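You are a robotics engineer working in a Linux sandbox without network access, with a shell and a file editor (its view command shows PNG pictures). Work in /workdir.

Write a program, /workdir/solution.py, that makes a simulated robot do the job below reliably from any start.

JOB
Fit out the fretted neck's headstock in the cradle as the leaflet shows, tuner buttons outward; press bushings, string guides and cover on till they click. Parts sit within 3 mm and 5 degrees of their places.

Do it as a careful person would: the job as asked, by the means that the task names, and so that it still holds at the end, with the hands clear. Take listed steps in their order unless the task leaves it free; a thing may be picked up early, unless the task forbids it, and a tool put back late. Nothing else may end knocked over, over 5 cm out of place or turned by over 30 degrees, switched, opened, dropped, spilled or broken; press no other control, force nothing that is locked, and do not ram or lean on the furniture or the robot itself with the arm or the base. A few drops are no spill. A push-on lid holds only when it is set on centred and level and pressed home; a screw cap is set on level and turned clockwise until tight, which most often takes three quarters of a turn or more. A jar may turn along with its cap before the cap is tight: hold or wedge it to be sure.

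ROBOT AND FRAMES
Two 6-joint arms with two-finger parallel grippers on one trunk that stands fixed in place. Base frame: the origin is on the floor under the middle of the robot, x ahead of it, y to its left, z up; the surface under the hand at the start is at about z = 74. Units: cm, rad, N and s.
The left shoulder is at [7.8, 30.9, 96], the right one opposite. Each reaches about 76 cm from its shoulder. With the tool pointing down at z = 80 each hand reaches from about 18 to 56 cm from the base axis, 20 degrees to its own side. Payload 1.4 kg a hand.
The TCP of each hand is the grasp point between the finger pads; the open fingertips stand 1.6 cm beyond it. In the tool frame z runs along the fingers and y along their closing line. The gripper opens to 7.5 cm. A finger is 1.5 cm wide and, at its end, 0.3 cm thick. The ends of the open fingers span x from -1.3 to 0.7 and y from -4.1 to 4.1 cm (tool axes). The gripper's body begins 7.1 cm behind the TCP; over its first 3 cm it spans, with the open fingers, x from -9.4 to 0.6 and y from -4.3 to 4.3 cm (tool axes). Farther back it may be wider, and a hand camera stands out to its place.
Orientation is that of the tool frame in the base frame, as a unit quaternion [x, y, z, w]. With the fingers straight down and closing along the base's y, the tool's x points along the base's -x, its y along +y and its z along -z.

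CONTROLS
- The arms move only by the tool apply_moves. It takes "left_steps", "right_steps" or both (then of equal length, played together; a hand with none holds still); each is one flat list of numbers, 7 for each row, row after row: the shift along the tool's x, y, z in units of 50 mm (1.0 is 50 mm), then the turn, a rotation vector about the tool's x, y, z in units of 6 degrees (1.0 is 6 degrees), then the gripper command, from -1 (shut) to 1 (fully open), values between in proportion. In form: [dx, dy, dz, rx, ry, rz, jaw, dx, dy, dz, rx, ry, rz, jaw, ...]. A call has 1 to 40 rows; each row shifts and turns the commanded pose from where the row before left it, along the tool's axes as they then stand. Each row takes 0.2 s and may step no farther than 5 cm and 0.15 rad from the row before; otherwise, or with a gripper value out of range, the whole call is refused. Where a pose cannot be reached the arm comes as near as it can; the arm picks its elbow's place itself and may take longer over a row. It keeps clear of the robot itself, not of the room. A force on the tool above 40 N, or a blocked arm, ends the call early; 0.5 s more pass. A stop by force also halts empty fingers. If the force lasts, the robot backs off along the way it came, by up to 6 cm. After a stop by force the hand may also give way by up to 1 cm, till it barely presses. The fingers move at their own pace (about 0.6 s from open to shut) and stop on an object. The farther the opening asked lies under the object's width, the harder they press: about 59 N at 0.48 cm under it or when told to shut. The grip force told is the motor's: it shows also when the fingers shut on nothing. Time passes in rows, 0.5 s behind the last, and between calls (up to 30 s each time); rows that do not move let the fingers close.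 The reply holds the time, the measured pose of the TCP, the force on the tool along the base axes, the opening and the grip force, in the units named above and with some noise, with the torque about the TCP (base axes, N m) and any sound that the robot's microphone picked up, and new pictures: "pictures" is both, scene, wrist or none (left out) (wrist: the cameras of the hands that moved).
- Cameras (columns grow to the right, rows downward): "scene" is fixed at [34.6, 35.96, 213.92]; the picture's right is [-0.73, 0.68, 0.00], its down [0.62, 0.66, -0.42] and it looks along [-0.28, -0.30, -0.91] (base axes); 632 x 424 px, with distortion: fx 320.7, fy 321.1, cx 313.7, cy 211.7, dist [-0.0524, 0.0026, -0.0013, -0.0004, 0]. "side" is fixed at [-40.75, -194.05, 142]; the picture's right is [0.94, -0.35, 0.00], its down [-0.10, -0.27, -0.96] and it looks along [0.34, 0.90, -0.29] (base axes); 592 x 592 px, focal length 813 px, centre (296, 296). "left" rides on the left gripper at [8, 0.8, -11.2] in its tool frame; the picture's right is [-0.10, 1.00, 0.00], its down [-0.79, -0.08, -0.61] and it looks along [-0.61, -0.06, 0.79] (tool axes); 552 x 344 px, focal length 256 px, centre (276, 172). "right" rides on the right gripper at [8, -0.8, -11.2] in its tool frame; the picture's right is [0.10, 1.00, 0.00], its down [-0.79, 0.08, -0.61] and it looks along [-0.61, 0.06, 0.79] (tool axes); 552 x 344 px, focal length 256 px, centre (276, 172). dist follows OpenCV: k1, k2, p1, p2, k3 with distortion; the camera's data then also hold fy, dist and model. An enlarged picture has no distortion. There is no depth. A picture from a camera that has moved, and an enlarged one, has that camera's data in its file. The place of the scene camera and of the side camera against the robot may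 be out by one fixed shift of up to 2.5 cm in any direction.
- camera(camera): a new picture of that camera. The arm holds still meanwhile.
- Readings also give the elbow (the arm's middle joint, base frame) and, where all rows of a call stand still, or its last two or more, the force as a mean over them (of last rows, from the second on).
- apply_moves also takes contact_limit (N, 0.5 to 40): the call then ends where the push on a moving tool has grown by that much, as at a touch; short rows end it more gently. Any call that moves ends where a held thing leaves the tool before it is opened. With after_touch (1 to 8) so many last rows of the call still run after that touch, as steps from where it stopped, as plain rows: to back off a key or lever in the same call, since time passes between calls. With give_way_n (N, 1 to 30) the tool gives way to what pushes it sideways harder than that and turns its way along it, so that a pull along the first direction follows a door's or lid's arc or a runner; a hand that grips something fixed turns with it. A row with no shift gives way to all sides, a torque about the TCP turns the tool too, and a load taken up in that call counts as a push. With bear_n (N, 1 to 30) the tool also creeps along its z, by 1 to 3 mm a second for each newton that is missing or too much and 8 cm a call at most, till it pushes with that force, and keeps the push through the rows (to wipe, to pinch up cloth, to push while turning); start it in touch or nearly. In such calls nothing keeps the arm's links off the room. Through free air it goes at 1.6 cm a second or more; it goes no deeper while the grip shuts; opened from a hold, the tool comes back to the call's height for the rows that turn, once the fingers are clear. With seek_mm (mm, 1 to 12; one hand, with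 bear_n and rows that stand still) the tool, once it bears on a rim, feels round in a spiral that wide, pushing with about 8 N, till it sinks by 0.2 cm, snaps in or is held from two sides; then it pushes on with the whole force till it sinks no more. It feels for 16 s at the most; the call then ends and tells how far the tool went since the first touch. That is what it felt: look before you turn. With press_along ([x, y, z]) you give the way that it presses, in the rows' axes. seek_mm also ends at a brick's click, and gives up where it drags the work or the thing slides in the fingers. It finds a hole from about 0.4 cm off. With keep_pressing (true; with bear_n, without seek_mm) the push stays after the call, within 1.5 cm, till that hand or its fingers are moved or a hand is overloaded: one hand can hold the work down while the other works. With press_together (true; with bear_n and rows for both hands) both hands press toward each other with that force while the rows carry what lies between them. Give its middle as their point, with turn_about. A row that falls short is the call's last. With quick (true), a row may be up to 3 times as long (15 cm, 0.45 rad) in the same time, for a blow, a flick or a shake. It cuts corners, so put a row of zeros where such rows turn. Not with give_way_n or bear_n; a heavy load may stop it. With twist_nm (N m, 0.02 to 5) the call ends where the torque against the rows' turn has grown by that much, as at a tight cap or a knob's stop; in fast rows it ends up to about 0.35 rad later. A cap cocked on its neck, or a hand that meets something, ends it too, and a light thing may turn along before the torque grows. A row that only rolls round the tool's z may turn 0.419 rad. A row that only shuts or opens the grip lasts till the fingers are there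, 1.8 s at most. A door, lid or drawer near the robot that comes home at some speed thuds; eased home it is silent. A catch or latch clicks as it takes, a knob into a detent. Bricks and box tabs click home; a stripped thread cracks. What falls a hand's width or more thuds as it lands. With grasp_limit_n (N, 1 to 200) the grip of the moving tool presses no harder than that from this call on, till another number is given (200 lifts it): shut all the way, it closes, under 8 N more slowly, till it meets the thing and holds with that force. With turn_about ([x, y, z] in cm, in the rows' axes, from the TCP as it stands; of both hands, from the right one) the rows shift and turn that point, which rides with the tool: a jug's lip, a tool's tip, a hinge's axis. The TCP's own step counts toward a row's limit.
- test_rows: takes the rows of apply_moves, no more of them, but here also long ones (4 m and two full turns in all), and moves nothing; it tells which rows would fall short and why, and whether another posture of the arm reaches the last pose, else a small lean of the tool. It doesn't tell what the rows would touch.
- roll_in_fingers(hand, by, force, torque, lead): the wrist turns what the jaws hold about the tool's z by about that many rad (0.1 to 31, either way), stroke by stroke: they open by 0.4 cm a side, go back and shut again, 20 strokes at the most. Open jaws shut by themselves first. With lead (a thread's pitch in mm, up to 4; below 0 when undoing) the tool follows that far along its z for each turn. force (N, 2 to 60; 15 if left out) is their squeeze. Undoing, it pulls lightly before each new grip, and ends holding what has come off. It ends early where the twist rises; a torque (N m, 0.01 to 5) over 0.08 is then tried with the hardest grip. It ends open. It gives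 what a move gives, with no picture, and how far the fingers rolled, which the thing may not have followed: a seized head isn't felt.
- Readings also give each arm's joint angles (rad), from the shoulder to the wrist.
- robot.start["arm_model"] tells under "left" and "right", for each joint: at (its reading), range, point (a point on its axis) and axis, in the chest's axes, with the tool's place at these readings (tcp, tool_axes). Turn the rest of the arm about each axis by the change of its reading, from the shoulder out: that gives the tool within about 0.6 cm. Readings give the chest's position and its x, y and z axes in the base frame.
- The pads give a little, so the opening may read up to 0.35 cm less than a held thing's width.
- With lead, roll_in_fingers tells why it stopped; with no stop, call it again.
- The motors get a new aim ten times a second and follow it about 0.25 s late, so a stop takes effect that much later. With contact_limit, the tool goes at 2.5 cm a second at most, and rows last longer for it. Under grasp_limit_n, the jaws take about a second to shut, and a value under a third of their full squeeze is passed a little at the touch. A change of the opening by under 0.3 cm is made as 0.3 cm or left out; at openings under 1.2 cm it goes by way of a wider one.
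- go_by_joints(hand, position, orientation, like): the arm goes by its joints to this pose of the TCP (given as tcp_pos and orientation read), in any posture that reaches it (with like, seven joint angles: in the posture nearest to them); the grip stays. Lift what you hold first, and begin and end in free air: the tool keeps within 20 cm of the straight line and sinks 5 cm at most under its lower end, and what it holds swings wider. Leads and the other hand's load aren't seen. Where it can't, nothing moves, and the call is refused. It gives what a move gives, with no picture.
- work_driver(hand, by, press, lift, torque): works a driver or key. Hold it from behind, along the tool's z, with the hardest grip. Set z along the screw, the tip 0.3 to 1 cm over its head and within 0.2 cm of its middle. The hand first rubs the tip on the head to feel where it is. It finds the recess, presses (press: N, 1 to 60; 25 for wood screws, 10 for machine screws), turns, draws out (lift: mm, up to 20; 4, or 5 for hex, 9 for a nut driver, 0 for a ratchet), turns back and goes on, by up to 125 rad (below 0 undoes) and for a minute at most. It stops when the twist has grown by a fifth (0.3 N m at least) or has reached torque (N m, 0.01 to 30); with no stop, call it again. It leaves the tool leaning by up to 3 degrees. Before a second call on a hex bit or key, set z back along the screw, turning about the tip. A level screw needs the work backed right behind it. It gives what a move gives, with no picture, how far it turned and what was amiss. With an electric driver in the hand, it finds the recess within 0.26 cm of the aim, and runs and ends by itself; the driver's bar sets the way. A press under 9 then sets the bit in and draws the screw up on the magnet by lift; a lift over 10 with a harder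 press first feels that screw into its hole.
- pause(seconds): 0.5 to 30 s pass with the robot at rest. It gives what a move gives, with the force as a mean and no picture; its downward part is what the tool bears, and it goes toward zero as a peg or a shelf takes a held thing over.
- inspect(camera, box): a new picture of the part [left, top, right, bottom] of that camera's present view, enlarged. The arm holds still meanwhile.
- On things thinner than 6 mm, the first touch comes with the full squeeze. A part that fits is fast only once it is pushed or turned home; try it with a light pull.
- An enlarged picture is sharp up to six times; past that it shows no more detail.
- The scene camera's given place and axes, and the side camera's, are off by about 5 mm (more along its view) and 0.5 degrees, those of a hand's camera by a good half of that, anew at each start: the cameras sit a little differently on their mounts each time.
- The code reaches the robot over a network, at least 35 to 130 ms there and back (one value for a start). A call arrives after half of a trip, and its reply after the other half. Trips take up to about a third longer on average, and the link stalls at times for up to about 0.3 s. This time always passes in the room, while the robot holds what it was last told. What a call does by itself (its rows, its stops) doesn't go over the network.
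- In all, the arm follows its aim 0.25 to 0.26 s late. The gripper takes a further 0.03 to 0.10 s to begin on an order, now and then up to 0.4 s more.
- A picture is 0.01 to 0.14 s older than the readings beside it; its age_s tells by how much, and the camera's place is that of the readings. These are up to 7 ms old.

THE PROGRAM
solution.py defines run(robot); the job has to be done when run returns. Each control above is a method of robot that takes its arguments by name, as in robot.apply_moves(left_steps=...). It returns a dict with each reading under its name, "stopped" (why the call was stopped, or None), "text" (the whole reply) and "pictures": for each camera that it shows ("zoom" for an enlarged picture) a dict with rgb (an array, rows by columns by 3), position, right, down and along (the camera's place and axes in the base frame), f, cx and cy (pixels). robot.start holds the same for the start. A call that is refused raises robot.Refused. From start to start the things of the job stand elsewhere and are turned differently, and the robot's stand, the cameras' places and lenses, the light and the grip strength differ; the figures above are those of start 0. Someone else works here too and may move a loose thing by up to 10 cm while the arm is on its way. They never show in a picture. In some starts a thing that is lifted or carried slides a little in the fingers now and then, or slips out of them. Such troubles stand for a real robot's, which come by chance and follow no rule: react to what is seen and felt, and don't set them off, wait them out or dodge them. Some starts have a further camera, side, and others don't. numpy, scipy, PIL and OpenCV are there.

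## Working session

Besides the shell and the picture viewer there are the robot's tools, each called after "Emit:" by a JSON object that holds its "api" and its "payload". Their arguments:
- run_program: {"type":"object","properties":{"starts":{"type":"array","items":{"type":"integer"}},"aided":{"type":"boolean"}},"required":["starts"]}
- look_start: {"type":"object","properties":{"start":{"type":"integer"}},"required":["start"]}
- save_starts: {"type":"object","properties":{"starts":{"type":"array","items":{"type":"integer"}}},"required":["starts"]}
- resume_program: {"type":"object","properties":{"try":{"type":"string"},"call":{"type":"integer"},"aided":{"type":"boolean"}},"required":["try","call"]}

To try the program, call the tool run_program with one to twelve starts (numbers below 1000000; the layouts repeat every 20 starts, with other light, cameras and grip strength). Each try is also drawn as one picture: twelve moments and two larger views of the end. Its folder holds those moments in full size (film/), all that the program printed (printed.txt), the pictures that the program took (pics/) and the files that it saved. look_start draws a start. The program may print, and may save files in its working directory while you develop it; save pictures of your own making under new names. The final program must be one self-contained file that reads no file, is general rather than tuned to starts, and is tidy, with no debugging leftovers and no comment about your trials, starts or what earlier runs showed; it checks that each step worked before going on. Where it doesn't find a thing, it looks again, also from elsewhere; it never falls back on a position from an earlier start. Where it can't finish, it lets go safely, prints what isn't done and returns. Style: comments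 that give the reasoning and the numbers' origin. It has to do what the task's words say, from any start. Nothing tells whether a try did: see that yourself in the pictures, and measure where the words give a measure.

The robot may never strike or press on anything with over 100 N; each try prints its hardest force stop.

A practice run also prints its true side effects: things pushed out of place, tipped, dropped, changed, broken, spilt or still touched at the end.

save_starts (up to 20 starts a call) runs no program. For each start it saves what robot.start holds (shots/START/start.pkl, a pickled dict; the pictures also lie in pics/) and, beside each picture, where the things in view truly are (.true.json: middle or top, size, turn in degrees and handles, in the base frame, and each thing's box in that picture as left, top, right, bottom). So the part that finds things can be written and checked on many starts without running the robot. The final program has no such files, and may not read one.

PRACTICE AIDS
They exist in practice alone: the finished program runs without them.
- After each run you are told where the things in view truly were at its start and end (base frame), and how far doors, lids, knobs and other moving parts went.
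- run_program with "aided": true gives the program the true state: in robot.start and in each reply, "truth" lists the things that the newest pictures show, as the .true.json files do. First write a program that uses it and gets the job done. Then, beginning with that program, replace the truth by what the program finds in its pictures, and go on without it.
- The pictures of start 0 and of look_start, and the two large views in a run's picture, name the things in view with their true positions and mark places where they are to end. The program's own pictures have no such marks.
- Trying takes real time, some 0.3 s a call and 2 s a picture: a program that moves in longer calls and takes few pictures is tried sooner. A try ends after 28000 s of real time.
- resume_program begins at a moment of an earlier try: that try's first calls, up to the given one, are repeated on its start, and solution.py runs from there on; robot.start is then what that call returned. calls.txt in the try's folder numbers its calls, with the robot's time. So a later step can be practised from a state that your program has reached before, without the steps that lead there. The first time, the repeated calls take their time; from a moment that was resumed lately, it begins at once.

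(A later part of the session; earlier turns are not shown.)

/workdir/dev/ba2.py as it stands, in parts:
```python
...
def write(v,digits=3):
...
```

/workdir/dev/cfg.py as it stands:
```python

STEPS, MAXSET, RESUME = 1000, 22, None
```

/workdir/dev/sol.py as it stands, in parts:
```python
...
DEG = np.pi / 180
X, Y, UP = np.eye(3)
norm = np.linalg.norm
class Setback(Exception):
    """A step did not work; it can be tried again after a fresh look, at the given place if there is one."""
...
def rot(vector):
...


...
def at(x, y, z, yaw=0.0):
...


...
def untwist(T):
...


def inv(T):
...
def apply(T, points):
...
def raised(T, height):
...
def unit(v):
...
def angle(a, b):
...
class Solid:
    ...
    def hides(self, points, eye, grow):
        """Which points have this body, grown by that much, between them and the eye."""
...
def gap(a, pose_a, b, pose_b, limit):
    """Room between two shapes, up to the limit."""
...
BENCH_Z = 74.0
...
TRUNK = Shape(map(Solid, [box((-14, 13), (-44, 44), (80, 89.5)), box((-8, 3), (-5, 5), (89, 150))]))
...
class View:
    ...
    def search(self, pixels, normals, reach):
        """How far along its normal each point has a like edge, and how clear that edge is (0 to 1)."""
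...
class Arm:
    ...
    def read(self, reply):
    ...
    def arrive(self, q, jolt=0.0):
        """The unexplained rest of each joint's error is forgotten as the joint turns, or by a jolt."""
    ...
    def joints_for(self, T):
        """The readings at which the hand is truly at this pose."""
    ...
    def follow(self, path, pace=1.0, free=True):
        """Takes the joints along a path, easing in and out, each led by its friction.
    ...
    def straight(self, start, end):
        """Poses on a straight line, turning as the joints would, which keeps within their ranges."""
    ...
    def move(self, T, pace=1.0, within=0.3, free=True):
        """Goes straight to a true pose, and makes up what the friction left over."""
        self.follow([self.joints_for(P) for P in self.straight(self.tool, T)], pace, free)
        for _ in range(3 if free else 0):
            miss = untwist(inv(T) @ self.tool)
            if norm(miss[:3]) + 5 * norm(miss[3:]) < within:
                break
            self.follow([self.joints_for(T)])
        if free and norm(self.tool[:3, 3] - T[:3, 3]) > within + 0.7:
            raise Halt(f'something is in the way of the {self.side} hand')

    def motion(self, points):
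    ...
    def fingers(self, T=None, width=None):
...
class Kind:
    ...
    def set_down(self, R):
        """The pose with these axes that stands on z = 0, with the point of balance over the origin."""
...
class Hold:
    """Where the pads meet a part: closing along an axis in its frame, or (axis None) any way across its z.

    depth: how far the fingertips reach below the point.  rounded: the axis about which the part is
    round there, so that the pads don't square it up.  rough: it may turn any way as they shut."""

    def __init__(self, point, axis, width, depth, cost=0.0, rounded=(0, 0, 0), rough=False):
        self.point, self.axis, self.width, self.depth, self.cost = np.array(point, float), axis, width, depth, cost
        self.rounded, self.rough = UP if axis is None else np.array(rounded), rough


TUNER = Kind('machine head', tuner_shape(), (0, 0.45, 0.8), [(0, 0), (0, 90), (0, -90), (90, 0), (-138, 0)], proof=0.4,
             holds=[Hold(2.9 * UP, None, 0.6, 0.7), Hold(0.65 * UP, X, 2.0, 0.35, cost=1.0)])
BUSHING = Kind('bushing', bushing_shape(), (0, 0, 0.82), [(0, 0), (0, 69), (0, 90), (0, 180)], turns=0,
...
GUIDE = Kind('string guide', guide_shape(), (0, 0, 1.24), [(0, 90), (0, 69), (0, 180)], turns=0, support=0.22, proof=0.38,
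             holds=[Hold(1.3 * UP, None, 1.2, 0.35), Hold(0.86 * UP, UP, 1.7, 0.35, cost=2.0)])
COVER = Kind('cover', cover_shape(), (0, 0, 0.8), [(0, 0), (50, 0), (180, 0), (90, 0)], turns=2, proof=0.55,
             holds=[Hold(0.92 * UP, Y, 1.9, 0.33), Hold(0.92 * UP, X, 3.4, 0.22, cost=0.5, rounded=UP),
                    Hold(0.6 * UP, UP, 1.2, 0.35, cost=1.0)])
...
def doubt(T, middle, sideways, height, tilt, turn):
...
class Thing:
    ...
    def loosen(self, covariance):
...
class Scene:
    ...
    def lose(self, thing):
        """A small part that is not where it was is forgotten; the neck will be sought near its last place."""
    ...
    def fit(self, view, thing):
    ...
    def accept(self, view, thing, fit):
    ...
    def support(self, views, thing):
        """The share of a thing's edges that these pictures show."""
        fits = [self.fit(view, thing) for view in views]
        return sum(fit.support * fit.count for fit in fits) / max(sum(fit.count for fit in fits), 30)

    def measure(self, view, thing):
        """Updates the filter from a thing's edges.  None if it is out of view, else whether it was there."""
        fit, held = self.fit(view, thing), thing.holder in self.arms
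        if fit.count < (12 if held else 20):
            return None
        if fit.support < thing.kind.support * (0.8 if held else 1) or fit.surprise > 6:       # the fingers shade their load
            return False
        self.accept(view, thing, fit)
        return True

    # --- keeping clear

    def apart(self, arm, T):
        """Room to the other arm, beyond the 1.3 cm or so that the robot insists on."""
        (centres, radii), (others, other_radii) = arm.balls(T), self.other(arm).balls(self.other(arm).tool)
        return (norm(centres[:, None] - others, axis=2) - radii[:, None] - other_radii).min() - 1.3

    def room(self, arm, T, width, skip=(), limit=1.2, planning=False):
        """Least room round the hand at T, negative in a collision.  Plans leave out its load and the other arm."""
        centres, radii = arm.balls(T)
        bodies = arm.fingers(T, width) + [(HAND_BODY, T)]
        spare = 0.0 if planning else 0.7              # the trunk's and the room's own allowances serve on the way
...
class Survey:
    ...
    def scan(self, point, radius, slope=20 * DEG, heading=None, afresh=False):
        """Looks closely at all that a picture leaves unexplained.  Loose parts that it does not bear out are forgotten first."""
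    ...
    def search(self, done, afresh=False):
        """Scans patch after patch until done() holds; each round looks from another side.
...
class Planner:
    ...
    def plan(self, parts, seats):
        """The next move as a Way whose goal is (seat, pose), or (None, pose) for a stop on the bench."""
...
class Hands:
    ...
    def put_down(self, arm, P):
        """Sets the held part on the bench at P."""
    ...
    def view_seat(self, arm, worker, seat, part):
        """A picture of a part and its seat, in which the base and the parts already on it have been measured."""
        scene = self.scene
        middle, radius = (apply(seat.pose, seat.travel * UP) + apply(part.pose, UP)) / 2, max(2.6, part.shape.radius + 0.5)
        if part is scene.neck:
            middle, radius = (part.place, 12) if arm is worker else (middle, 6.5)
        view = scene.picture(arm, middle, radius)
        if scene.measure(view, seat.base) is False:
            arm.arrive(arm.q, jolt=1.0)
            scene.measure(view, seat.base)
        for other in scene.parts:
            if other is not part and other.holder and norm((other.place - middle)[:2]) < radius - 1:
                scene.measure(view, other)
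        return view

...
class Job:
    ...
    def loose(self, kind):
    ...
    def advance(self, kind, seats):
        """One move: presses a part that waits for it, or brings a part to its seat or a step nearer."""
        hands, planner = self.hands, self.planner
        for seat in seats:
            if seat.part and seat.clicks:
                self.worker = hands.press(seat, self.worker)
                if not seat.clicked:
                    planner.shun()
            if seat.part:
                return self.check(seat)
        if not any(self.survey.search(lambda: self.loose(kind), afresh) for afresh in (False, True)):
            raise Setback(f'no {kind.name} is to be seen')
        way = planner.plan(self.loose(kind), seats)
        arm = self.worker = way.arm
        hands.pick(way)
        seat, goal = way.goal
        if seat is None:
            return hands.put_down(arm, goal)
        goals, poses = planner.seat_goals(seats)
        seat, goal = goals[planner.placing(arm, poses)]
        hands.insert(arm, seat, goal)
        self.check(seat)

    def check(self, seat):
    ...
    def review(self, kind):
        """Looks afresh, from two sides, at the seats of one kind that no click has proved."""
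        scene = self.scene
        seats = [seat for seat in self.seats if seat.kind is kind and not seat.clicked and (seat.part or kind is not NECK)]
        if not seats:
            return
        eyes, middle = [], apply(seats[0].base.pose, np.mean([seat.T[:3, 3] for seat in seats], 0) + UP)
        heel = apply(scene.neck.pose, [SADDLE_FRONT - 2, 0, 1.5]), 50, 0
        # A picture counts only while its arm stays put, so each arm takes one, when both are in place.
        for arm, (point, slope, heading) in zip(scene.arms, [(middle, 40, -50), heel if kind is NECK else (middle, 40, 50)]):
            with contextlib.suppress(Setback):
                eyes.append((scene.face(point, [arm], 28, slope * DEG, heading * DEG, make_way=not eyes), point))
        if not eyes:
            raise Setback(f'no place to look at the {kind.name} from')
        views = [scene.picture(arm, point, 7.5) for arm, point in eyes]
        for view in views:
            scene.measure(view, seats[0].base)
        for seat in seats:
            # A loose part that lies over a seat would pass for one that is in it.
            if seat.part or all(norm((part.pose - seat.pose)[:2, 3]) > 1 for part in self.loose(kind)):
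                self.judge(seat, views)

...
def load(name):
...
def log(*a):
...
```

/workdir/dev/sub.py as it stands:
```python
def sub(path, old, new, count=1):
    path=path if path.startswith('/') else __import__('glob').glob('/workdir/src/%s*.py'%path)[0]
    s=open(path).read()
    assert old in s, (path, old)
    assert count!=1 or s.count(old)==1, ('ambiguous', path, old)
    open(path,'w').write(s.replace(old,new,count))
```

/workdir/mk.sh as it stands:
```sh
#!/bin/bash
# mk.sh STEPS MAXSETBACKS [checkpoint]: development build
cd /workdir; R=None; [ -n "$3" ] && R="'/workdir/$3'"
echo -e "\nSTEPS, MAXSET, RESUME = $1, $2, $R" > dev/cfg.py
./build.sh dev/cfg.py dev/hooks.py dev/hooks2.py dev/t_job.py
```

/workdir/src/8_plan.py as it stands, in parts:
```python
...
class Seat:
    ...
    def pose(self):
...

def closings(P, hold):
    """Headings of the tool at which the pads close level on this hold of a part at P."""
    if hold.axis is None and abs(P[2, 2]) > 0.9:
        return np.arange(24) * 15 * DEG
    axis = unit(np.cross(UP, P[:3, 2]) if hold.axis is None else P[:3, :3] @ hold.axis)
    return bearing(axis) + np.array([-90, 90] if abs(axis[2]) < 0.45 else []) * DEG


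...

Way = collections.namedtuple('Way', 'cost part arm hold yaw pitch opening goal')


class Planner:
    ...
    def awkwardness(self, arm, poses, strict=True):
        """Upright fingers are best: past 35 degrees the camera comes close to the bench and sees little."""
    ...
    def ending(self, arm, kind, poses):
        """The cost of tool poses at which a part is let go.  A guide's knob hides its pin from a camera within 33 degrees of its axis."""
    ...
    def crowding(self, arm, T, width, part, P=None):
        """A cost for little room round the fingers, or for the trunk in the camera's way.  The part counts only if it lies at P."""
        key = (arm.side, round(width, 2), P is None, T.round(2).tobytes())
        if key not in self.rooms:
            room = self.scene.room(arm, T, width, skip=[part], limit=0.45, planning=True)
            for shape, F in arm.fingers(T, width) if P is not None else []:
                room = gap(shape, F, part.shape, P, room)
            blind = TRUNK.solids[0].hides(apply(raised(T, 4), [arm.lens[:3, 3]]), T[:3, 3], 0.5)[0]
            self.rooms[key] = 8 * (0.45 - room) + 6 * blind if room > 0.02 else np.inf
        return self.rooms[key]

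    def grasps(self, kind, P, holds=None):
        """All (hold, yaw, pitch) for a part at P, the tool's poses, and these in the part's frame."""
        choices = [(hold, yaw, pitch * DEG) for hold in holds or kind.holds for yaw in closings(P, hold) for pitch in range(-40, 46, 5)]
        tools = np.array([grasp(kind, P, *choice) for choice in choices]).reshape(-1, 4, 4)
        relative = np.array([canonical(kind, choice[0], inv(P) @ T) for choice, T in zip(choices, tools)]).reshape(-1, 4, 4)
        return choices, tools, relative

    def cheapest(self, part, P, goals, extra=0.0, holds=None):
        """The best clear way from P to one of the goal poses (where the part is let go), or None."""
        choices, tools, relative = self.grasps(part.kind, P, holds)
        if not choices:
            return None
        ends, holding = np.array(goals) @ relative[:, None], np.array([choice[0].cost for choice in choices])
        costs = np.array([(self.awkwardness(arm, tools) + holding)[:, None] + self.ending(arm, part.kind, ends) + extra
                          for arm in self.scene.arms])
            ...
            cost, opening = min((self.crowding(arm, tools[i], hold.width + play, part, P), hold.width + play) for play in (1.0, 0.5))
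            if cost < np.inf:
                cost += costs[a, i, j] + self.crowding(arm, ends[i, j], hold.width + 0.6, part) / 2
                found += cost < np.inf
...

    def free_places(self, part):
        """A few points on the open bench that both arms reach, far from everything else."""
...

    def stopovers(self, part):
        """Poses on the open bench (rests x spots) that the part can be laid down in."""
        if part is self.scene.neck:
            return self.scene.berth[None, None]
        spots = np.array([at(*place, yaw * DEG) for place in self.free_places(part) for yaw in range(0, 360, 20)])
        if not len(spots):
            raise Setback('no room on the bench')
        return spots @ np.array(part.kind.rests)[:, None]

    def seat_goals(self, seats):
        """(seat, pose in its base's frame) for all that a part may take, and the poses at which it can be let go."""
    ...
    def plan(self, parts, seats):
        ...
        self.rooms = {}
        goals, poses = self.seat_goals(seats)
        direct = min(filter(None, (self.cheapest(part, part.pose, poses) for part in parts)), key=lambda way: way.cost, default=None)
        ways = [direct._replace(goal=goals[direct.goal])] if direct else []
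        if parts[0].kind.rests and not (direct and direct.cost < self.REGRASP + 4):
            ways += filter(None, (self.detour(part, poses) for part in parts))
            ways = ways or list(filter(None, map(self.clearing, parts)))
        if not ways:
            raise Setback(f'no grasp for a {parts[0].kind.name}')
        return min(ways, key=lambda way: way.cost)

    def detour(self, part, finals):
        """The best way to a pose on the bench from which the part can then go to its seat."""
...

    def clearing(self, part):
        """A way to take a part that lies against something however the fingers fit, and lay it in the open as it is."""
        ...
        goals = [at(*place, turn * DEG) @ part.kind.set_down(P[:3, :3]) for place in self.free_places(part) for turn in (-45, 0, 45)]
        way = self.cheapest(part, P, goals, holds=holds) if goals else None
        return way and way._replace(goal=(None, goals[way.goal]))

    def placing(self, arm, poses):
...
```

```bash
cd /workdir/dev && cat > /tmp/x.py <<'E'
from sub import sub
sub('4', '''        self.follow([self.joints_for(P) for P in self.straight(self.tool, T)], pace, free)
        for _ in range(3 if free else 0):
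            miss = untwist(inv(T) @ self.tool)
            if norm(miss[:3]) + 5 * norm(miss[3:]) < within:
                break
            self.follow([self.joints_for(T)])
''', '''        self.follow([self.joints_for(P) for P in self.straight(self.tool, T)], pace, free)
        lead = np.zeros(6)                            # for a joint that sticks
        for _ in range(3 if free else 0):
            miss, goal, before = untwist(inv(T) @ self.tool), self.joints_for(T), self.q
            if norm(miss[:3]) + 5 * norm(miss[3:]) < within:
                break
            self.follow([goal + lead])
            lead = np.where(abs(self.q - before) < 0.3 * abs(goal - before), lead + 0.6 * (goal - self.q), 0)
''')
sub('5', '''    round there, so that the pads don't square it up.  rough: it may turn any way as they shut."""

    def __init__(self, point, axis, width, depth, cost=0.0, rounded=(0, 0, 0), rough=False):
        self.point, self.axis, self.width, self.depth, self.cost = np.array(point, float), axis, width, depth, cost
        self.rounded, self.rough = UP if axis is None else np.array(rounded), rough
''', '''    round there, so that the pads don't square it up.  rough: it may turn any way as they shut.
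    fits: whether its seat leaves room for fingers that hold it so."""

    def __init__(self, point, axis, width, depth, cost=0.0, rounded=(0, 0, 0), rough=False, fits=True):
        self.point, self.axis, self.width, self.depth, self.cost = np.array(point, float), axis, width, depth, cost
        self.rounded, self.rough, self.fits = UP if axis is None else np.array(rounded), rough, fits
''')
sub('5', 'Hold(0.65 * UP, X, 2.0, 0.35, cost=1.0)]', 'Hold(0.65 * UP, X, 2.0, 0.35, cost=1.0, fits=False)]')
sub('5', 'Hold(0.92 * UP, X, 3.4, 0.22, cost=0.5, rounded=UP),', 'Hold(0.92 * UP, X, 3.4, 0.22, cost=0.5, rounded=UP, fits=False),')
sub('5', '''        """The share of a thing's edges that these pictures show."""
        fits = [self.fit(view, thing) for view in views]
        return sum(fit.support * fit.count for fit in fits) / max(sum(fit.count for fit in fits), 30)
''', '''        """The share of a thing's edges that these pictures show, less a little if they show it far from where it should be."""
        fits = [self.fit(view, thing) for view in views]
        return sum((fit.support - 0.002 * fit.surprise ** 2) * fit.count for fit in fits) / max(sum(fit.count for fit in fits), 30)
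''')
sub('5', '''        self.accept(view, thing, fit)
        return True

    # --- keeping clear
''', '''        self.accept(view, thing, fit)
        return True

    def anchor(self, view, base):
        """Measures the cradle, or the neck in it.  If it isn't there, the arm has been jolted or the cradle pushed."""
        if self.measure(view, base) is False:
            view.arm.arrive(view.arm.q, jolt=1.0)
            if self.measure(view, base) is False:
                self.cradle.loosen(doubt(self.cradle.T, np.zeros(3), 0.4, 0, 0, 0.7 * DEG))
                if self.fit(view, base).core > 0.5:
                    self.measure(view, base)

    # --- keeping clear
''')
sub('9a', '''        if scene.measure(view, seat.base) is False:
            arm.arrive(arm.q, jolt=1.0)
            scene.measure(view, seat.base)
''', '''        scene.anchor(view, seat.base)
''')
sub('9b', '''            scene.measure(view, seats[0].base)
''', '''            scene.anchor(view, seats[0].base)
''')
sub('8', '''Way = collections.namedtuple('Way', 'cost part arm hold yaw pitch opening goal')
''', '''# falls: the part is let go in a pose that it may not keep.
Way = collections.namedtuple('Way', 'cost part arm hold yaw pitch opening goal falls', defaults=[False])
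''')
sub('8', '''        """A cost for little room round the fingers, or for the trunk in the camera's way.  The part counts only if it lies at P."""
        key = (arm.side, round(width, 2), P is None, T.round(2).tobytes())
        if key not in self.rooms:
            room = self.scene.room(arm, T, width, skip=[part], limit=0.45, planning=True)
            for shape, F in arm.fingers(T, width) if P is not None else []:
                room = gap(shape, F, part.shape, P, room)
            blind = TRUNK.solids[0].hides(apply(raised(T, 4), [arm.lens[:3, 3]]), T[:3, 3], 0.5)[0]
            self.rooms[key] = 8 * (0.45 - room) + 6 * blind if room > 0.02 else np.inf
        return self.rooms[key]
''', '''        """A cost for little room round the fingers, or for the trunk in the camera's way.  The part counts only if it lies at P."""
        key = (arm.side, round(width, 2), P is None, T.round(2).tobytes())
        if key not in self.rooms:
            room = self.scene.room(arm, T, width, skip=[part], limit=0.45, planning=True)
            for shape, F in arm.fingers(T, width) if P is not None else []:
                room = gap(shape, F, part.shape, P, room)
            blind = TRUNK.solids[0].hides(apply(raised(T, 4), [arm.lens[:3, 3]]), T[:3, 3], 0.5)[0]
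            self.rooms[key] = 8 * (0.45 - room) + 6 * blind if room > 0.02 else np.inf
        return self.rooms[key]
''')
sub('8', '''            if cost < np.inf:
                cost += costs[a, i, j]''', '''            # Shut, the fingers must not have caught anything else, such as a peg that the part lies against.
            if cost < np.inf and self.crowding(arm, tools[i], hold.width - 0.3, part) < np.inf:
                cost += costs[a, i, j]''')
sub('8', '''        goals, poses = self.seat_goals(seats)
        direct = min(filter(None, (self.cheapest(part, part.pose, poses) for part in parts)), key=lambda way: way.cost, default=None)
        ways = [direct._replace(goal=goals[direct.goal])] if direct else []
        if parts[0].kind.rests and not (direct and direct.cost < self.REGRASP + 4):
            ways += filter(None, (self.detour(part, poses) for part in parts))
            ways = ways or list(filter(None, map(self.clearing, parts)))
        if not ways:
            raise Setback(f'no grasp for a {parts[0].kind.name}')
        return min(ways, key=lambda way: way.cost)
''', '''        kind, (goals, poses) = parts[0].kind, self.seat_goals(seats)
        holds = [hold for hold in kind.holds if hold.fits]
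        ways = [way._replace(goal=goals[way.goal]) for part in parts if (way := self.cheapest(part, part.pose, poses, holds))]
        if kind.rests and not any(way.cost < self.REGRASP + 4 for way in ways):
            ways += [way for part in parts for way in self.detours(part, poses, holds)]
            for remedy in (self.righting, self.clearing):
                ways = ways or list(filter(None, map(remedy, parts)))
        if not ways:
            raise Setback(f'no grasp for a {kind.name}')
        return min(ways, key=lambda way: way.cost)
''')
s = open('/workdir/src/8_plan.py').read()
a, b = s.index('    def detour(self'), s.index('    def clearing(self')
s = s[:a] + '''    def detours(self, part, finals, holds):
        """Good ways to poses on the bench from which the part can then go to its seat, with the cost of both moves."""
        kind = part.kind
        for rank, stops in enumerate(self.stopovers(part)):
            choices, tools, relative = self.grasps(kind, stops[0], holds)
            if not choices:
                continue
            tools = (stops @ inv(stops[0]))[:, None] @ tools
            onward = np.min([self.awkwardness(arm, tools) + self.ending(arm, kind, np.array(finals) @ relative[:, None]).min(1)
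                             + [choice[0].cost for choice in choices] for arm in self.scene.arms], axis=(0, 2))
            goals = twins(kind, stops)
            for _ in range(4):                        # the estimate knows nothing of the room for the fingers
                way = self.cheapest(part, part.pose, goals, kind.holds, np.resize(onward, len(goals)))
                if way is None:
                    break
                i = way.goal % len(stops)
                further = self.cheapest(part, stops[i], finals, holds)
                if further:
                    yield way._replace(cost=way.cost - onward[i] + self.REGRASP + further.cost + 0.2 * rank, goal=(None, goals[way.goal]))
                    if further.cost < onward[i] + 4:
                        break
                onward[i] = np.inf

    def righting(self, part):
        """A way to turn an overturned part as far toward upright as a hand can, some 80 degrees, and let it fall the rest."""
        kind, up = part.kind, part.pose[2, :3]
        tilt = angle(up, UP)
        if tilt < 45 * DEG:
            return None
        axes = [Y] if not kind.turns else [X, Y] if tilt > 170 * DEG else [unit(np.cross(up, UP))]
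        tilts = np.maximum(tilt - np.array([65, 70, 75, 80, 85]) * DEG, 0)
        goals = twins(kind, np.array([spot @ kind.set_down(rot(axis * rest)) for spot in self.spots(part, 40) for axis in axes for rest in tilts]))
        way = self.cheapest(part, part.pose, goals, kind.holds, 40 * np.resize(tilts, len(goals)))
        return way and way._replace(goal=(None, goals[way.goal]), falls=True)

''' + s[b:]
open('/workdir/src/8_plan.py', 'w').write(s)
sub('8', '''        way = self.cheapest(part, P, goals, holds=holds) if goals else None
        return way and way._replace(goal=(None, goals[way.goal]))
''', '''        way = self.cheapest(part, P, goals, holds) if goals else None
        return way and way._replace(goal=(None, goals[way.goal]), falls=True)
''')
sub('8', '''    def stopovers(self, part):
        """Poses on the open bench (rests x spots) that the part can be laid down in."""
        if part is self.scene.neck:
            return self.scene.berth[None, None]
        spots = np.array([at(*place, yaw * DEG) for place in self.free_places(part) for yaw in range(0, 360, 20)])
        if not len(spots):
            raise Setback('no room on the bench')
        return spots @ np.array(part.kind.rests)[:, None]
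''', '''    def spots(self, part, step):
        """Frames on the free places, turned all round in steps of so many degrees."""
        spots = np.array([at(*place, yaw * DEG) for place in self.free_places(part) for yaw in range(0, 360, step)])
        if not len(spots):
            raise Setback('no room on the bench')
        return spots

    def stopovers(self, part):
        """Poses on the open bench (rests x spots) that the part can be laid down in."""
        if part is self.scene.neck:
            return self.scene.berth[None, None]
        return self.spots(part, 20) @ np.array(part.kind.rests)[:, None]
''')
sub('8', '''    def grasps(self, kind, P, holds=None):''', '''    def grasps(self, kind, P, holds):''')
sub('8', '''for hold in holds or kind.holds for yaw''', '''for hold in holds for yaw''')
sub('8', '''    def cheapest(self, part, P, goals, extra=0.0, holds=None):
        """The best clear way from P to one of the goal poses (where the part is let go), or None."""''',
'''    def cheapest(self, part, P, goals, holds, extra=0.0):
        """The best clear way from P to one of the goal poses (where the part is let go; each may cost extra), or None."""''')
sub('8', '''def closings(P, hold):''', '''def twins(kind, poses):
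    """These poses and, if the part looks the same so, the same ones turned by half a turn."""
    return poses if kind.turns == 1 else np.concatenate([poses, poses @ at(0, 0, 0, np.pi)])


def closings(P, hold):''')
sub('9b', '''        if seat is None:
            return hands.put_down(arm, goal)
''', '''        if seat is None:
            hands.put_down(arm, goal)
            if way.falls:
                self.scene.lose(way.part)
                self.survey.scan(way.part.place, 8)
            return
''')
E
python3 - < /tmp/x.py; cd ..; ./mk.sh 1000 22; cat dev/reg.py
```

```text
LINT [('attr', 'way.falls', 2506)]
from data import *
import sys
for f in sorted(glob.glob('/workdir/runs/%s_start*/ck/*.pkl'%sys.argv[1])):
    J=load(f); J.planner.failures=[]; J.scene.errand=None
    left=[s for s in J.seats if not s.done]
    if not left: continue
    kind=left[0].kind; seats=[s for s in left if s.kind is kind]
    if any(s.part for s in seats) or not J.loose(kind) or any(a.held for a in J.scene.arms): continue
    print(f[14:],end=' ')
    try: J.planner.plan(J.loose(kind),seats)
    except Setback as e: print('NO WAY',e,[p.place.round(1) for p in J.loose(kind)])
```

```bash
cd /workdir/dev && grep -n "Way\|namedtuple\|known" lint.py | head; cat > /tmp/t.py <<'E'
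from data import *
import time
for run, c in (('134', 1307), ('134', 1345), ('134', 1409), ('1001', 500), ('1003', 1403), ('1002', 1415), ('1002', 1125), ('132', 1381), ('132', 1355)):
    J = load('/workdir/runs/025_start%s/ck/%04d.pkl' % (run, c)); J.planner.failures = []
    left = [s for s in J.seats if not s.done]; kind = left[0].kind
    t = time.time()
    try:
        w = J.planner.plan(J.loose(kind), [s for s in left if s.kind is kind])
        print('   ', run, c, 'tilt %.0f -> %.0f' % (angle(w.part.pose[:3, 2], UP) / DEG, angle(w.goal[1][:3, 2], UP) / DEG), w.falls, '%.1f s' % (time.time() - t))
    except Setback as e: print(run, c, e, '%.1f s' % (time.time() - t))
E
python3 - < /tmp/t.py
```

```text
1:"""undefined globals, unknown attributes, unused top-level names"""
11:tree=ast.parse(src); known=set()
13:    if isinstance(n,(ast.FunctionDef,ast.ClassDef)): known.add(n.name)
14:    if isinstance(n,ast.Attribute) and isinstance(n.ctx,ast.Store): known.add(n.attr)
15:    if isinstance(n,ast.Name) and isinstance(n.ctx,ast.Store): known.add(n.id)
17:    if isinstance(n,ast.Attribute) and isinstance(n.value,ast.Name) and n.value.id in ('self','scene','arm','part','seat','survey','hands','view','thing','way','hold','kind','watcher','worker') and n.attr not in known and not n.attr.startswith('_'): bad.add(('attr',n.value.id+'.'+n.attr,n.lineno))
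19:    for n in sorted(known):
[c0 p0 cpu1] PLAN cover [60.6 24.3 74.8] left cost 8.6 hold -1 yaw -66 pitch 40 open 3.7 STOPOVER [32.6 -7.7 74.3]Traceback (most recent call last):
  File "<stdin>", line 9, in <module>
AttributeError: 'Way' object has no attribute 'falls'
```

```bash
cd /workdir && cat build.sh; sed -n 1,25p dev/lint.py
```

```text
#!/bin/bash
# build.sh [extra files]: concatenates src/*.py (+ extras) into solution.py
cd /workdir && cat src/[0-9]*.py "$@" > solution.py && python3 dev/lint.py solution.py && python3 -c "import solution" && cp solution.py dev/sol.py && echo built
"""undefined globals, unknown attributes, unused top-level names"""
import sys,ast,builtins,symtable,re
f=sys.argv[1]; src=open(f).read(); top=symtable.symtable(src,f,'exec')
defined={s.get_name() for s in top.get_symbols() if s.is_assigned() or s.is_imported() or s.is_namespace()}|set(dir(builtins))|{'__name__'}
bad=set()
def walk(t):
    for s in t.get_symbols():
        if s.is_referenced() and (s.is_global() or t is top) and s.get_name() not in defined: bad.add((t.get_name(),s.get_name()))
    for c in t.get_children(): walk(c)
walk(top)
tree=ast.parse(src); known=set()
for n in ast.walk(tree):
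    if isinstance(n,(ast.FunctionDef,ast.ClassDef)): known.add(n.name)
    if isinstance(n,ast.Attribute) and isinstance(n.ctx,ast.Store): known.add(n.attr)
    if isinstance(n,ast.Name) and isinstance(n.ctx,ast.Store): known.add(n.id)
for n in ast.walk(tree):
    if isinstance(n,ast.Attribute) and isinstance(n.value,ast.Name) and n.value.id in ('self','scene','arm','part','seat','survey','hands','view','thing','way','hold','kind','watcher','worker') and n.attr not in known and not n.attr.startswith('_'): bad.add(('attr',n.value.id+'.'+n.attr,n.lineno))
if len(sys.argv)>2:
    for n in sorted(known):
        if len(re.findall(r'\b'+n+r'\b',src))<2: print('unused',n)
if bad: print('LINT',sorted(bad,key=str)); sys.exit(1)
```

```bash
cd /workdir && sed -i "s/known=set()/known={'falls'}/" dev/lint.py && ./mk.sh 1000 22 && cd dev && python3 - < /tmp/t.py
```

```text
built
[c0 p0 cpu1] PLAN cover [60.6 24.3 74.8] left cost 8.6 hold -1 yaw -66 pitch 40 open 3.7 STOPOVER [32.6 -7.7 74.3]
    134 1307 tilt 49 -> 49 True 1.1 s
[c0 p0 cpu1] PLAN cover [33.2 -8.3 74.8] right cost 7.3 hold 1 yaw -38 pitch -25 open 4.4 STOPOVER [33.  7. 74.]
    134 1345 tilt 49 -> 0 False 0.2 s
[c0 p0 cpu2] PLAN cover [33.   6.9 74.8] left cost 7.5 hold 1 yaw 50 pitch -25 open 4.4 STOPOVER [33.  -0.5 74. ]
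    134 1409 tilt 50 -> 0 False 0.2 s
[c0 p0 cpu2] PLAN machine head [38.4 11.4 75.1] right cost 14.0 hold 0 yaw 125 pitch 40 open 1.6 STOPOVER [39.1 -9.3 74.2]
    1001 500 tilt 90 -> 10 True 0.2 s
[c0 p0 cpu2] PLAN cover [43.4 -4.6 74.4] left cost 76.5 hold 0 yaw -102 pitch 45 open 2.4 STOPOVER [33.6 13.6 75.8]
    1003 1403 tilt 180 -> 95 True 0.4 s
[c0 p0 cpu4] PLAN bushing [53.7  8.3 76.7] left cost 79.4 hold 0 yaw 330 pitch 45 open 2.0 STOPOVER [38.  -2.2 74.9]
    1002 1415 tilt 180 -> 100 True 1.4 s
[c0 p0 cpu4] PLAN bushing [50.5  4.8 74.7] left cost 15.4 hold 1 yaw -140 pitch -10 open 1.7 STOPOVER [44.2  9.7 74.4]
    1002 1125 tilt 69 -> 69 False 0.6 s
[c0 p0 cpu4] PLAN cover [56.  20.5 76.1] left cost 6.9 hold 0 yaw 256 pitch 0 open 2.9 STOPOVER [32.9 -0.7 74. ]
    132 1381 tilt 1 -> 0 False 0.2 s
[c0 p0 cpu5] PLAN cover [56.2 20.4 76.2] left cost 7.2 hold 0 yaw 253 pitch 0 open 2.9 STOPOVER [32.9 -0.7 74. ]
    132 1355 tilt 4 -> 0 False 0.2 s
```

```bash
cd /workdir/dev && cat > /tmp/x.py <<'E'
from sub import sub
sub('8', '''        tilts = np.maximum(tilt - np.array([65, 70, 75, 80, 85]) * DEG, 0)
        goals = twins(kind, np.array([spot @ kind.set_down(rot(axis * rest)) for spot in self.spots(part, 40) for axis in axes for rest in tilts]))
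        way = self.cheapest(part, part.pose, goals, kind.holds, 40 * np.resize(tilts, len(goals)))
''', '''        tips = np.array([kind.set_down(rot(axis * max(tilt - turn * DEG, 0))) for axis in axes for turn in range(65, 86, 5)])
        goals = twins(kind, (self.spots(part, 40)[:, None] @ tips).reshape(-1, 4, 4))
        way = self.cheapest(part, part.pose, goals, kind.holds, 40 * np.arccos(goals[:, 2, 2]) + 6 * (goals[:, 2] @ [*kind.balance, 1] - BENCH_Z))
''')
E
python3 - < /tmp/x.py; cd ..; ./mk.sh 1000 22; cd dev; python3 - < /tmp/t.py | grep -A1 "PLAN.*cost [17][0-9]"; cat > reg2.py <<'E'
"""planner now vs the logged plan, on all checkpoints of a run"""
from data import *
import sys, io, contextlib, re, time
n = 0
for folder in sorted(glob.glob('/workdir/runs/%s_start*' % sys.argv[1])):
    if len(folder.split('start')[1]) > 3: continue
    logged = {}
    for l in open(folder + '/log.txt'):
        m = re.match(r'\[c(\d+) .*PLAN (.*)', l)
        if m: logged[int(m[1])] = m[2]
    for f in sorted(glob.glob(folder + '/ck/*.pkl')):
        c = int(f[-8:-4])
        if c not in logged: continue
        J = load(f); left = [s for s in J.seats if not s.done]; kind = left[0].kind; seats = [s for s in left if s.kind is kind]
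        if not J.loose(kind): continue
        buf = io.StringIO(); t = time.time()
        with contextlib.redirect_stdout(buf):
            try: J.planner.plan(J.loose(kind), seats)
            except Setback as e: print('PLAN NO WAY cost 99')
        new = buf.getvalue().split('PLAN ')[-1].strip(); n += 1
        cost = lambda s: float(re.search(r'cost ([\d.]+)', s)[1])
        if abs(cost(new) - cost(logged[c])) > 0.6 and cost(logged[c]) < 20 or time.time() - t > 8:
            print(folder[-3:], c, '%.0fs' % (time.time() - t), '\n  old', logged[c], '\n  new', new)
print(n, 'plans')
E
python3 reg2.py 025 | cut -c1-150; python3 reg2.py 024 | cut -c1-150
```

```text
built
[c0 p0 cpu2] PLAN machine head [38.4 11.4 75.1] right cost 19.3 hold 0 yaw 125 pitch 40 open 1.6 STOPOVER [ 39.3 -16.9  74.1]
    1001 500 tilt 90 -> 5 True 0.2 s
--
[c0 p0 cpu5] PLAN bushing [50.5  4.8 74.7] left cost 15.4 hold 1 yaw -140 pitch -10 open 1.7 STOPOVER [44.2  9.7 74.4]
    1002 1125 tilt 69 -> 69 False 0.6 s
130 1214 1s 
  old string guide [29.4  2.5 74.5] right cost 11.1 hold 0 yaw -235 pitch -15 open 2.2 STOPOVER [33.1 -0.8 74.2] 
  new string guide [29.4  2.5 74.5] right cost 9.8 hold 0 yaw -235 pitch -15 open 2.2 STOPOVER [33.1  6.7 74.2]
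130 1398 0s 
  old cover [57.4 24.6 76.2] left cost 4.1 hold 1 yaw 61 pitch 35 open 4.4 seat [-5.3  0.   0.7] 
  new cover [57.4 24.6 76.2] left cost 7.7 hold 0 yaw -29 pitch 40 open 2.9 seat [-5.3  0.   0.7]
132 2224 1s 
  old nut [ 52.6 -12.7  79.4] right cost 3.6 hold 1 yaw -269 pitch 25 open 5.3 seat [-9.3  0.   1.9] 
  new nut [56.  19.5 74.3] left cost 20.3 hold 1 yaw -270 pitch -35 open 4.8 STOPOVER [32.8  0.8 74.1]
132 2270 1s 
  old nut [ 52.6 -12.7  79.4] right cost 3.7 hold 1 yaw -270 pitch 25 open 5.3 seat [-9.3  0.   1.9] 
  new nut [56.  19.6 74.3] left cost 20.3 hold 1 yaw -270 pitch -35 open 4.8 STOPOVER [32.8  0.8 74.1]
132 2330 0s 
  old nut [ 52.7 -12.7  79.4] right cost 4.0 hold 1 yaw -269 pitch 25 open 5.3 seat [-9.3  0.   1.9] 
  new nut [ 52.7 -12.7  79.4] right cost 5.8 hold 1 yaw -89 pitch 15 open 5.3 seat [-9.3  0.   1.9]
203 plans
104 1336 0s 
  old cover [35.3 -2.9 74.8] right cost 4.1 hold 1 yaw 125 pitch 35 open 4.4 seat [-5.3  0.   0.7] 
  new cover [35.3 -2.9 74.8] right cost 0.0 hold -1 yaw 42 pitch 0 open 3.1 STOPOVER [38.9 -7.8 74. ]
116 1227 0s 
  old cover [57.2 20.6 76.2] left cost 4.6 hold 1 yaw -77 pitch 35 open 4.4 seat [-5.3  0.   0.7] 
  new cover [57.2 20.6 76.2] left cost 0.4 hold -1 yaw -6 pitch 20 open 3.4 STOPOVER [37.9 -9.5 74. ]
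119 1362 0s 
  old cover [63.9 26.6 74.8] left cost 10.3 hold 0 yaw -33 pitch 35 open 2.9 STOPOVER [37.5  0.3 74. ] 
  new cover [63.9 26.6 74.8] left cost 11.2 hold 0 yaw -33 pitch 35 open 2.9 STOPOVER [ 37.  -14.7  74. ]
119 1386 0s 
  old cover [37.8  0.2 74.8] right cost 3.3 hold 1 yaw 50 pitch 30 open 4.4 seat [-5.3  0.   0.7] 
  new cover [37.8  0.2 74.8] right cost 4.2 hold 0 yaw -40 pitch -20 open 2.9 seat [-5.3  0.   0.7]
257 plans
```

```bash
cd /workdir/dev && cat > /tmp/x.py <<'E'
from sub import sub
sub('5', '''rough: it may turn any way as they shut.
    fits: whether its seat leaves room for fingers that hold it so."""
''', '''rough: it may turn any way as they shut."""
''')
sub('5', ', rough=False, fits=True):', ', rough=False):')
sub('5', 'self.rounded, self.rough, self.fits = UP if axis is None else np.array(rounded), rough, fits', 'self.rounded, self.rough = UP if axis is None else np.array(rounded), rough')
sub('5', 'cost=1.0, fits=False)]', 'cost=1.0)]')
sub('5', 'rounded=UP, fits=False),', 'rounded=UP),')
sub('8', '''        holds = [hold for hold in kind.holds if hold.fits]
''', '')
sub('8', 'self.cheapest(part, part.pose, poses, holds))]', 'self.cheapest(part, part.pose, poses))]')
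sub('8', 'self.detours(part, poses, holds)]', 'self.detours(part, poses)]')
sub('8', 'def detours(self, part, finals, holds):', 'def detours(self, part, finals):')
sub('8', 'self.grasps(kind, stops[0], holds)', 'self.grasps(kind, stops[0])')
sub('8', '''            if not choices:
                continue
            tools = (stops''', '''            tools = (stops''')
sub('8', 'goals, kind.holds, np.resize(onward', 'goals, np.resize(onward')
sub('8', 'self.cheapest(part, stops[i], finals, holds)', 'self.cheapest(part, stops[i], finals)')
sub('8', 'goals, kind.holds, 40 *', 'goals, 40 *')
sub('8', 'self.cheapest(part, P, goals, holds) if', 'self.cheapest(part, P, goals, holds=holds) if')
sub('8', 'def grasps(self, kind, P, holds):', 'def grasps(self, kind, P, holds=None):')
sub('8', 'for hold in holds for yaw', 'for hold in holds or kind.holds for yaw')
sub('8', 'def cheapest(self, part, P, goals, holds, extra=0.0):', 'def cheapest(self, part, P, goals, extra=0.0, holds=None):')
E
python3 - < /tmp/x.py; cd ..; ./mk.sh 1000 22; cd dev; python3 - < /tmp/t.py | cut -c1-140;  python3 reg2.py 025 | cut -c1-150; python3 reg2.py 024 | cut -c1-150
```

```text
built
[c0 p0 cpu1] PLAN cover [60.6 24.3 74.8] left cost 8.6 hold -1 yaw -66 pitch 40 open 3.7 STOPOVER [32.6 -7.7 74.3]
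    134 1307 tilt 49 -> 49 True 1.4 s
[c0 p0 cpu2] PLAN cover [33.2 -8.3 74.8] right cost 7.3 hold 1 yaw -38 pitch -25 open 4.4 STOPOVER [33.  7. 74.]
    134 1345 tilt 49 -> 0 False 1.0 s
[c0 p0 cpu4] PLAN cover [33.   6.9 74.8] left cost 7.6 hold 1 yaw 50 pitch -25 open 4.4 STOPOVER [33.  14.5 74. ]
    134 1409 tilt 50 -> 0 False 1.2 s
[c0 p0 cpu4] PLAN machine head [38.4 11.4 75.1] right cost 19.3 hold 0 yaw 125 pitch 40 open 1.6 STOPOVER [ 39.3 -16.9  74.1]
    1001 500 tilt 90 -> 5 True 0.3 s
[c0 p0 cpu4] PLAN cover [43.4 -4.6 74.4] left cost 83.7 hold 1 yaw -12 pitch 45 open 3.9 STOPOVER [33.4  6.2 75.1]
    1003 1403 tilt 180 -> 100 True 0.5 s
[c0 p0 cpu6] PLAN bushing [53.7  8.3 76.7] left cost 83.8 hold 0 yaw 330 pitch 45 open 2.0 STOPOVER [38.  -2.2 74.9]
    1002 1415 tilt 180 -> 100 True 1.6 s
[c0 p0 cpu7] PLAN bushing [50.5  4.8 74.7] left cost 15.4 hold 1 yaw -140 pitch -10 open 1.7 STOPOVER [44.2  9.7 74.4]
    1002 1125 tilt 69 -> 69 False 0.6 s
[c0 p0 cpu9] PLAN cover [56.  20.5 76.1] left cost 7.0 hold 0 yaw 256 pitch 0 open 2.9 STOPOVER [32.9  6.8 74. ]
    132 1381 tilt 1 -> 0 False 2.3 s
[c0 p0 cpu10] PLAN cover [56.2 20.4 76.2] left cost 7.3 hold 0 yaw 253 pitch 0 open 2.9 STOPOVER [32.9  6.8 74. ]
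    132 1355 tilt 4 -> 0 False 0.9 s
130 1214 1s 
  old string guide [29.4  2.5 74.5] right cost 11.1 hold 0 yaw -235 pitch -15 open 2.2 STOPOVER [33.1 -0.8 74.2] 
  new string guide [29.4  2.5 74.5] right cost 9.8 hold 0 yaw -235 pitch -15 open 2.2 STOPOVER [33.1  6.7 74.2]
132 2224 1s 
  old nut [ 52.6 -12.7  79.4] right cost 3.6 hold 1 yaw -269 pitch 25 open 5.3 seat [-9.3  0.   1.9] 
  new nut [56.  19.5 74.3] left cost 20.3 hold 1 yaw -270 pitch -35 open 4.8 STOPOVER [32.8  0.8 74.1]
132 2270 1s 
  old nut [ 52.6 -12.7  79.4] right cost 3.7 hold 1 yaw -270 pitch 25 open 5.3 seat [-9.3  0.   1.9] 
  new nut [56.  19.6 74.3] left cost 20.3 hold 1 yaw -270 pitch -35 open 4.8 STOPOVER [32.8  0.8 74.1]
132 2330 0s 
  old nut [ 52.7 -12.7  79.4] right cost 4.0 hold 1 yaw -269 pitch 25 open 5.3 seat [-9.3  0.   1.9] 
  new nut [ 52.7 -12.7  79.4] right cost 5.8 hold 1 yaw -89 pitch 15 open 5.3 seat [-9.3  0.   1.9]
203 plans
257 plans
```

```bash
cd /workdir/dev && cat > /tmp/x.py <<'E'
from sub import sub
sub('8', '''            tools = (stops @ inv(stops[0]))[:, None] @ tools
            onward = np.min([self.awkwardness(arm, tools) + self.ending(arm, kind, np.array(finals) @ relative[:, None]).min(1)
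                             + [choice[0].cost for choice in choices] for arm in self.scene.arms], axis=(0, 2))
            goals = twins(kind, stops)
            for _ in range(4):                        # the estimate knows nothing of the room for the fingers
''', '''            tools, ends = (stops @ inv(stops[0]))[:, None] @ tools, np.array(finals) @ relative[:, None]
            goals, onward = twins(kind, stops), np.full(len(stops), np.inf)
            for arm in self.scene.arms:
                lasts = [hold.cost + costs.min() + self.crowding(arm, poses[costs.argmin()], hold.width + 0.6, part) / 2
                         if costs.min() < np.inf else np.inf for (hold, *_), poses, costs in zip(choices, ends, self.ending(arm, kind, ends))]
                onward = np.minimum(onward, (self.awkwardness(arm, tools) + lasts).min(1))
            for _ in range(4):                        # that estimate leaves out the room for the fingers at the stop
''')
E
python3 - < /tmp/x.py; cd ..; ./mk.sh 1000 22; cd dev; python3 - < /tmp/t.py | grep -v "^\[" | cut -c1-140;  python3 reg2.py 025 | cut -c1-150; python3 reg2.py 024 | cut -c1-150
```

```text
built
    134 1307 tilt 49 -> 49 True 1.3 s
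    134 1345 tilt 49 -> 0 False 0.4 s
    134 1409 tilt 50 -> 0 False 0.4 s
    1001 500 tilt 90 -> 5 True 0.4 s
    1003 1403 tilt 180 -> 100 True 0.5 s
    1002 1415 tilt 180 -> 100 True 1.5 s
    1002 1125 tilt 69 -> 69 False 0.6 s
    132 1381 tilt 1 -> 0 False 1.0 s
    132 1355 tilt 4 -> 0 False 0.8 s
131 1086 2s 
  old string guide [20.9 28.9 74.6] left cost 14.3 hold 0 yaw 39 pitch -15 open 2.2 STOPOVER [27.8 10.8 74.2] 
  new string guide [20.9 28.9 74.6] left cost 16.7 hold 0 yaw 39 pitch -15 open 2.2 STOPOVER [27.4 11.  74.2]
131 1204 2s 
  old string guide [17.9 29.  74.6] left cost 19.7 hold 1 yaw 3 pitch -25 open 2.7 STOPOVER [28.2 13.2 74.6] 
  new string guide [17.9 29.  74.6] left cost 4.4 hold -1 yaw -30 pitch -25 open 2.7 STOPOVER [22.1  1.1 74.7]
132 2224 1s 
  old nut [ 52.6 -12.7  79.4] right cost 3.6 hold 1 yaw -269 pitch 25 open 5.3 seat [-9.3  0.   1.9] 
  new nut [56.  19.5 74.3] left cost 20.3 hold 1 yaw -270 pitch -35 open 4.8 STOPOVER [32.8  0.8 74.1]
132 2270 1s 
  old nut [ 52.6 -12.7  79.4] right cost 3.7 hold 1 yaw -270 pitch 25 open 5.3 seat [-9.3  0.   1.9] 
  new nut [56.  19.6 74.3] left cost 20.3 hold 1 yaw -270 pitch -35 open 4.8 STOPOVER [32.8  0.8 74.1]
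132 2330 0s 
  old nut [ 52.7 -12.7  79.4] right cost 4.0 hold 1 yaw -269 pitch 25 open 5.3 seat [-9.3  0.   1.9] 
  new nut [ 52.7 -12.7  79.4] right cost 5.8 hold 1 yaw -89 pitch 15 open 5.3 seat [-9.3  0.   1.9]
203 plans
110 1197 1s 
  old string guide [29.5  2.9 74.6] right cost 9.4 hold 0 yaw -236 pitch -15 open 2.2 STOPOVER [ 33.6 -13.9  74.1] 
  new string guide [29.5  2.9 74.6] right cost 11.3 hold 0 yaw -236 pitch -15 open 2.2 STOPOVER [33.3 -0.4 74.1]
111 1157 2s 
  old string guide [21.  29.  74.6] left cost 13.9 hold 0 yaw 39 pitch -15 open 2.2 STOPOVER [27.9 10.9 74.2] 
  new string guide [21.  29.  74.6] left cost 16.3 hold 0 yaw 39 pitch -15 open 2.2 STOPOVER [27.5 11.1 74.2]
111 1276 2s 
  old string guide [18.  29.  74.6] left cost 19.9 hold 1 yaw 5 pitch -25 open 2.7 STOPOVER [28.3 13.3 74.6] 
  new string guide [18.  29.  74.6] left cost 4.6 hold -1 yaw -30 pitch -25 open 2.7 STOPOVER [28.9 13.  74.6]
257 plans
```

```bash
cd /workdir && grep -E "PLAN (string|cover)|SETBACK" runs/025_start131/log.txt runs/024_start111/log.txt | cut -d: -f2- | cut -c1-140; cd dev; cat > /tmp/u.py <<'E'
from data import *
J = load('/workdir/runs/025_start131/ck/1204.pkl'); pl = J.planner
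seats = [s for s in J.seats if s.kind is GUIDE and not s.done]; part = J.loose(GUIDE)[0]
goals, finals = pl.seat_goals(seats); pl.rooms = {}
print(len(J.loose(GUIDE)), angle(part.pose[:3,2], UP)/DEG)
for stops in pl.stopovers(part):
    w = pl.cheapest(part, part.pose, twins(GUIDE, stops))
    f = [pl.cheapest(part, s, finals) for s in stops[::4]]
    print('rest %.0f' % (angle(stops[0][:3, 2], UP) / DEG), w and (round(w.cost, 1), GUIDE.holds.index(w.hold)), [x and round(x.cost, 1) for x in f])
E
python3 - < /tmp/u.py
```

```text
[c394 p154 cpu42] SETBACK the machine head is not where it was [19.996  5.55  74.797]
[c638 p237 cpu62] SETBACK the bushing is not where it was [34.43  31.016 74.822]
[c1086 p384 cpu90] PLAN string guide [20.9 28.9 74.6] left cost 14.3 hold 0 yaw 39 pitch -15 open 2.2 STOPOVER [27.8 10.8 74.2]
[c1118 p390 cpu91] PLAN string guide [28.  12.  74.6] left cost 4.2 hold 0 yaw 80 pitch -30 open 2.2 seat [-1.9  1.2  0.6]
[c1204 p418 cpu96] PLAN string guide [17.9 29.  74.6] left cost 19.7 hold 1 yaw 3 pitch -25 open 2.7 STOPOVER [28.2 13.2 74.6]
[c1227 p423 cpu97] PLAN string guide [27.8 12.1 74.6] left cost 9.8 hold 0 yaw -100 pitch -15 open 2.2 STOPOVER [27.8 13.1 74.2]
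[c1250 p428 cpu98] PLAN string guide [28.  12.  74.6] left cost 5.3 hold 0 yaw -80 pitch -30 open 2.2 seat [-1.9 -1.2  0.6]
[c1332 p456 cpu102] PLAN cover [19.  13.3 74.8] left cost 6.9 hold 1 yaw 6 pitch -20 open 4.4 STOPOVER [22.2 -0.1 74. ]
[c1358 p461 cpu103] PLAN cover [22.   0.2 74.8] right cost 1.8 hold 0 yaw 40 pitch -10 open 2.9 seat [-5.3  0.   0.7]
[c376 p144 cpu36] SETBACK the machine head is not where it was [20.127  5.63  74.783]
[c1157 p400 cpu83] PLAN string guide [21.  29.  74.6] left cost 13.9 hold 0 yaw 39 pitch -15 open 2.2 STOPOVER [27.9 10.9 74.2]
[c1189 p405 cpu84] PLAN string guide [28.1 12.  74.6] left cost 4.4 hold 0 yaw 80 pitch -30 open 2.2 seat [-1.9  1.2  0.6]
[c1276 p436 cpu90] PLAN string guide [18.  29.  74.6] left cost 19.9 hold 1 yaw 5 pitch -25 open 2.7 STOPOVER [28.3 13.3 74.6]
[c1299 p441 cpu91] PLAN string guide [28.1 12.  74.6] left cost 10.0 hold 0 yaw -100 pitch -15 open 2.2 STOPOVER [27.9 13.2 74.2]
[c1331 p447 cpu92] PLAN string guide [28.  12.3 74.6] left cost 5.3 hold 0 yaw -80 pitch -30 open 2.2 seat [-1.9 -1.2  0.6]
[c1420 p477 cpu97] PLAN cover [19.1 13.4 74.8] left cost 6.9 hold 1 yaw 6 pitch -20 open 4.4 STOPOVER [22.4 -0.1 74. ]
[c1454 p483 cpu98] PLAN cover [22.3  0.  74.8] right cost 1.9 hold 0 yaw 40 pitch -10 open 2.9 seat [-5.3  0.   0.7]
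1 92.17142944218655
rest 90 (np.float64(2.9), 1) [None, None, None, None, None, None, None, None, None, None, np.float64(15.0), None, None, None, None, None, None, None]
rest 69 None [np.float64(4.0), np.float64(8.2), None, None, np.float64(5.4), np.float64(11.5), np.float64(6.5), None, np.float64(4.1), np.float64(3.9), np.float64(5.0), None, None, np.float64(4.1), np.float64(6.3), np.float64(9.5), None, np.float64(5.3)]
rest 180 None [None, None, None, None, None, None, None, None, None, None, None, None, None, None, None, None, None, None]
```

```bash
cd /workdir/dev && cat > /tmp/x.py <<'E'
from sub import sub
sub('8', '''        if tilt < 45 * DEG:
            return None
''', '''        if tilt < (45 if kind.turns else 120) * DEG:  # a round part can be fitted from where it lies on its side
            return None
''')
sub('8', '''            for remedy in (self.righting, self.clearing):''', '''            for remedy in (self.righting, self.moving, self.clearing):''')
sub('8', '''    def clearing(self, part):''', '''    def moving(self, part):
        """A way to lay a part on the open bench, where the hand has more freedom."""
        goals = twins(part.kind, self.stopovers(part).reshape(-1, 4, 4))
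        way = self.cheapest(part, part.pose, goals, np.arccos(goals[:, 2, 2]))
        return way and way._replace(goal=(None, goals[way.goal]))

    def clearing(self, part):''')
E
python3 - < /tmp/x.py; cd ..; ./mk.sh 1000 22; cd dev; python3 - < /tmp/t.py | cut -c1-140 | head -4;  python3 reg2.py 025 | cut -c1-150 | head -6
```

```text
built
[c0 p0 cpu1] PLAN cover [60.6 24.3 74.8] left cost 8.6 hold -1 yaw -66 pitch 40 open 3.7 STOPOVER [32.6 -7.7 74.3]
    134 1307 tilt 49 -> 49 True 1.5 s
[c0 p0 cpu2] PLAN cover [33.2 -8.3 74.8] right cost 7.3 hold 1 yaw -38 pitch -25 open 4.4 STOPOVER [33.  7. 74.]
    134 1345 tilt 49 -> 0 False 0.5 s
131 1086 2s 
  old string guide [20.9 28.9 74.6] left cost 14.3 hold 0 yaw 39 pitch -15 open 2.2 STOPOVER [27.8 10.8 74.2] 
  new string guide [20.9 28.9 74.6] left cost 16.7 hold 0 yaw 39 pitch -15 open 2.2 STOPOVER [27.4 11.  74.2]
131 1204 1s 
  old string guide [17.9 29.  74.6] left cost 19.7 hold 1 yaw 3 pitch -25 open 2.7 STOPOVER [28.2 13.2 74.6] 
  new string guide [17.9 29.  74.6] left cost 4.5 hold 1 yaw 3 pitch -25 open 2.7 STOPOVER [28.6 13.1 74.6]
```

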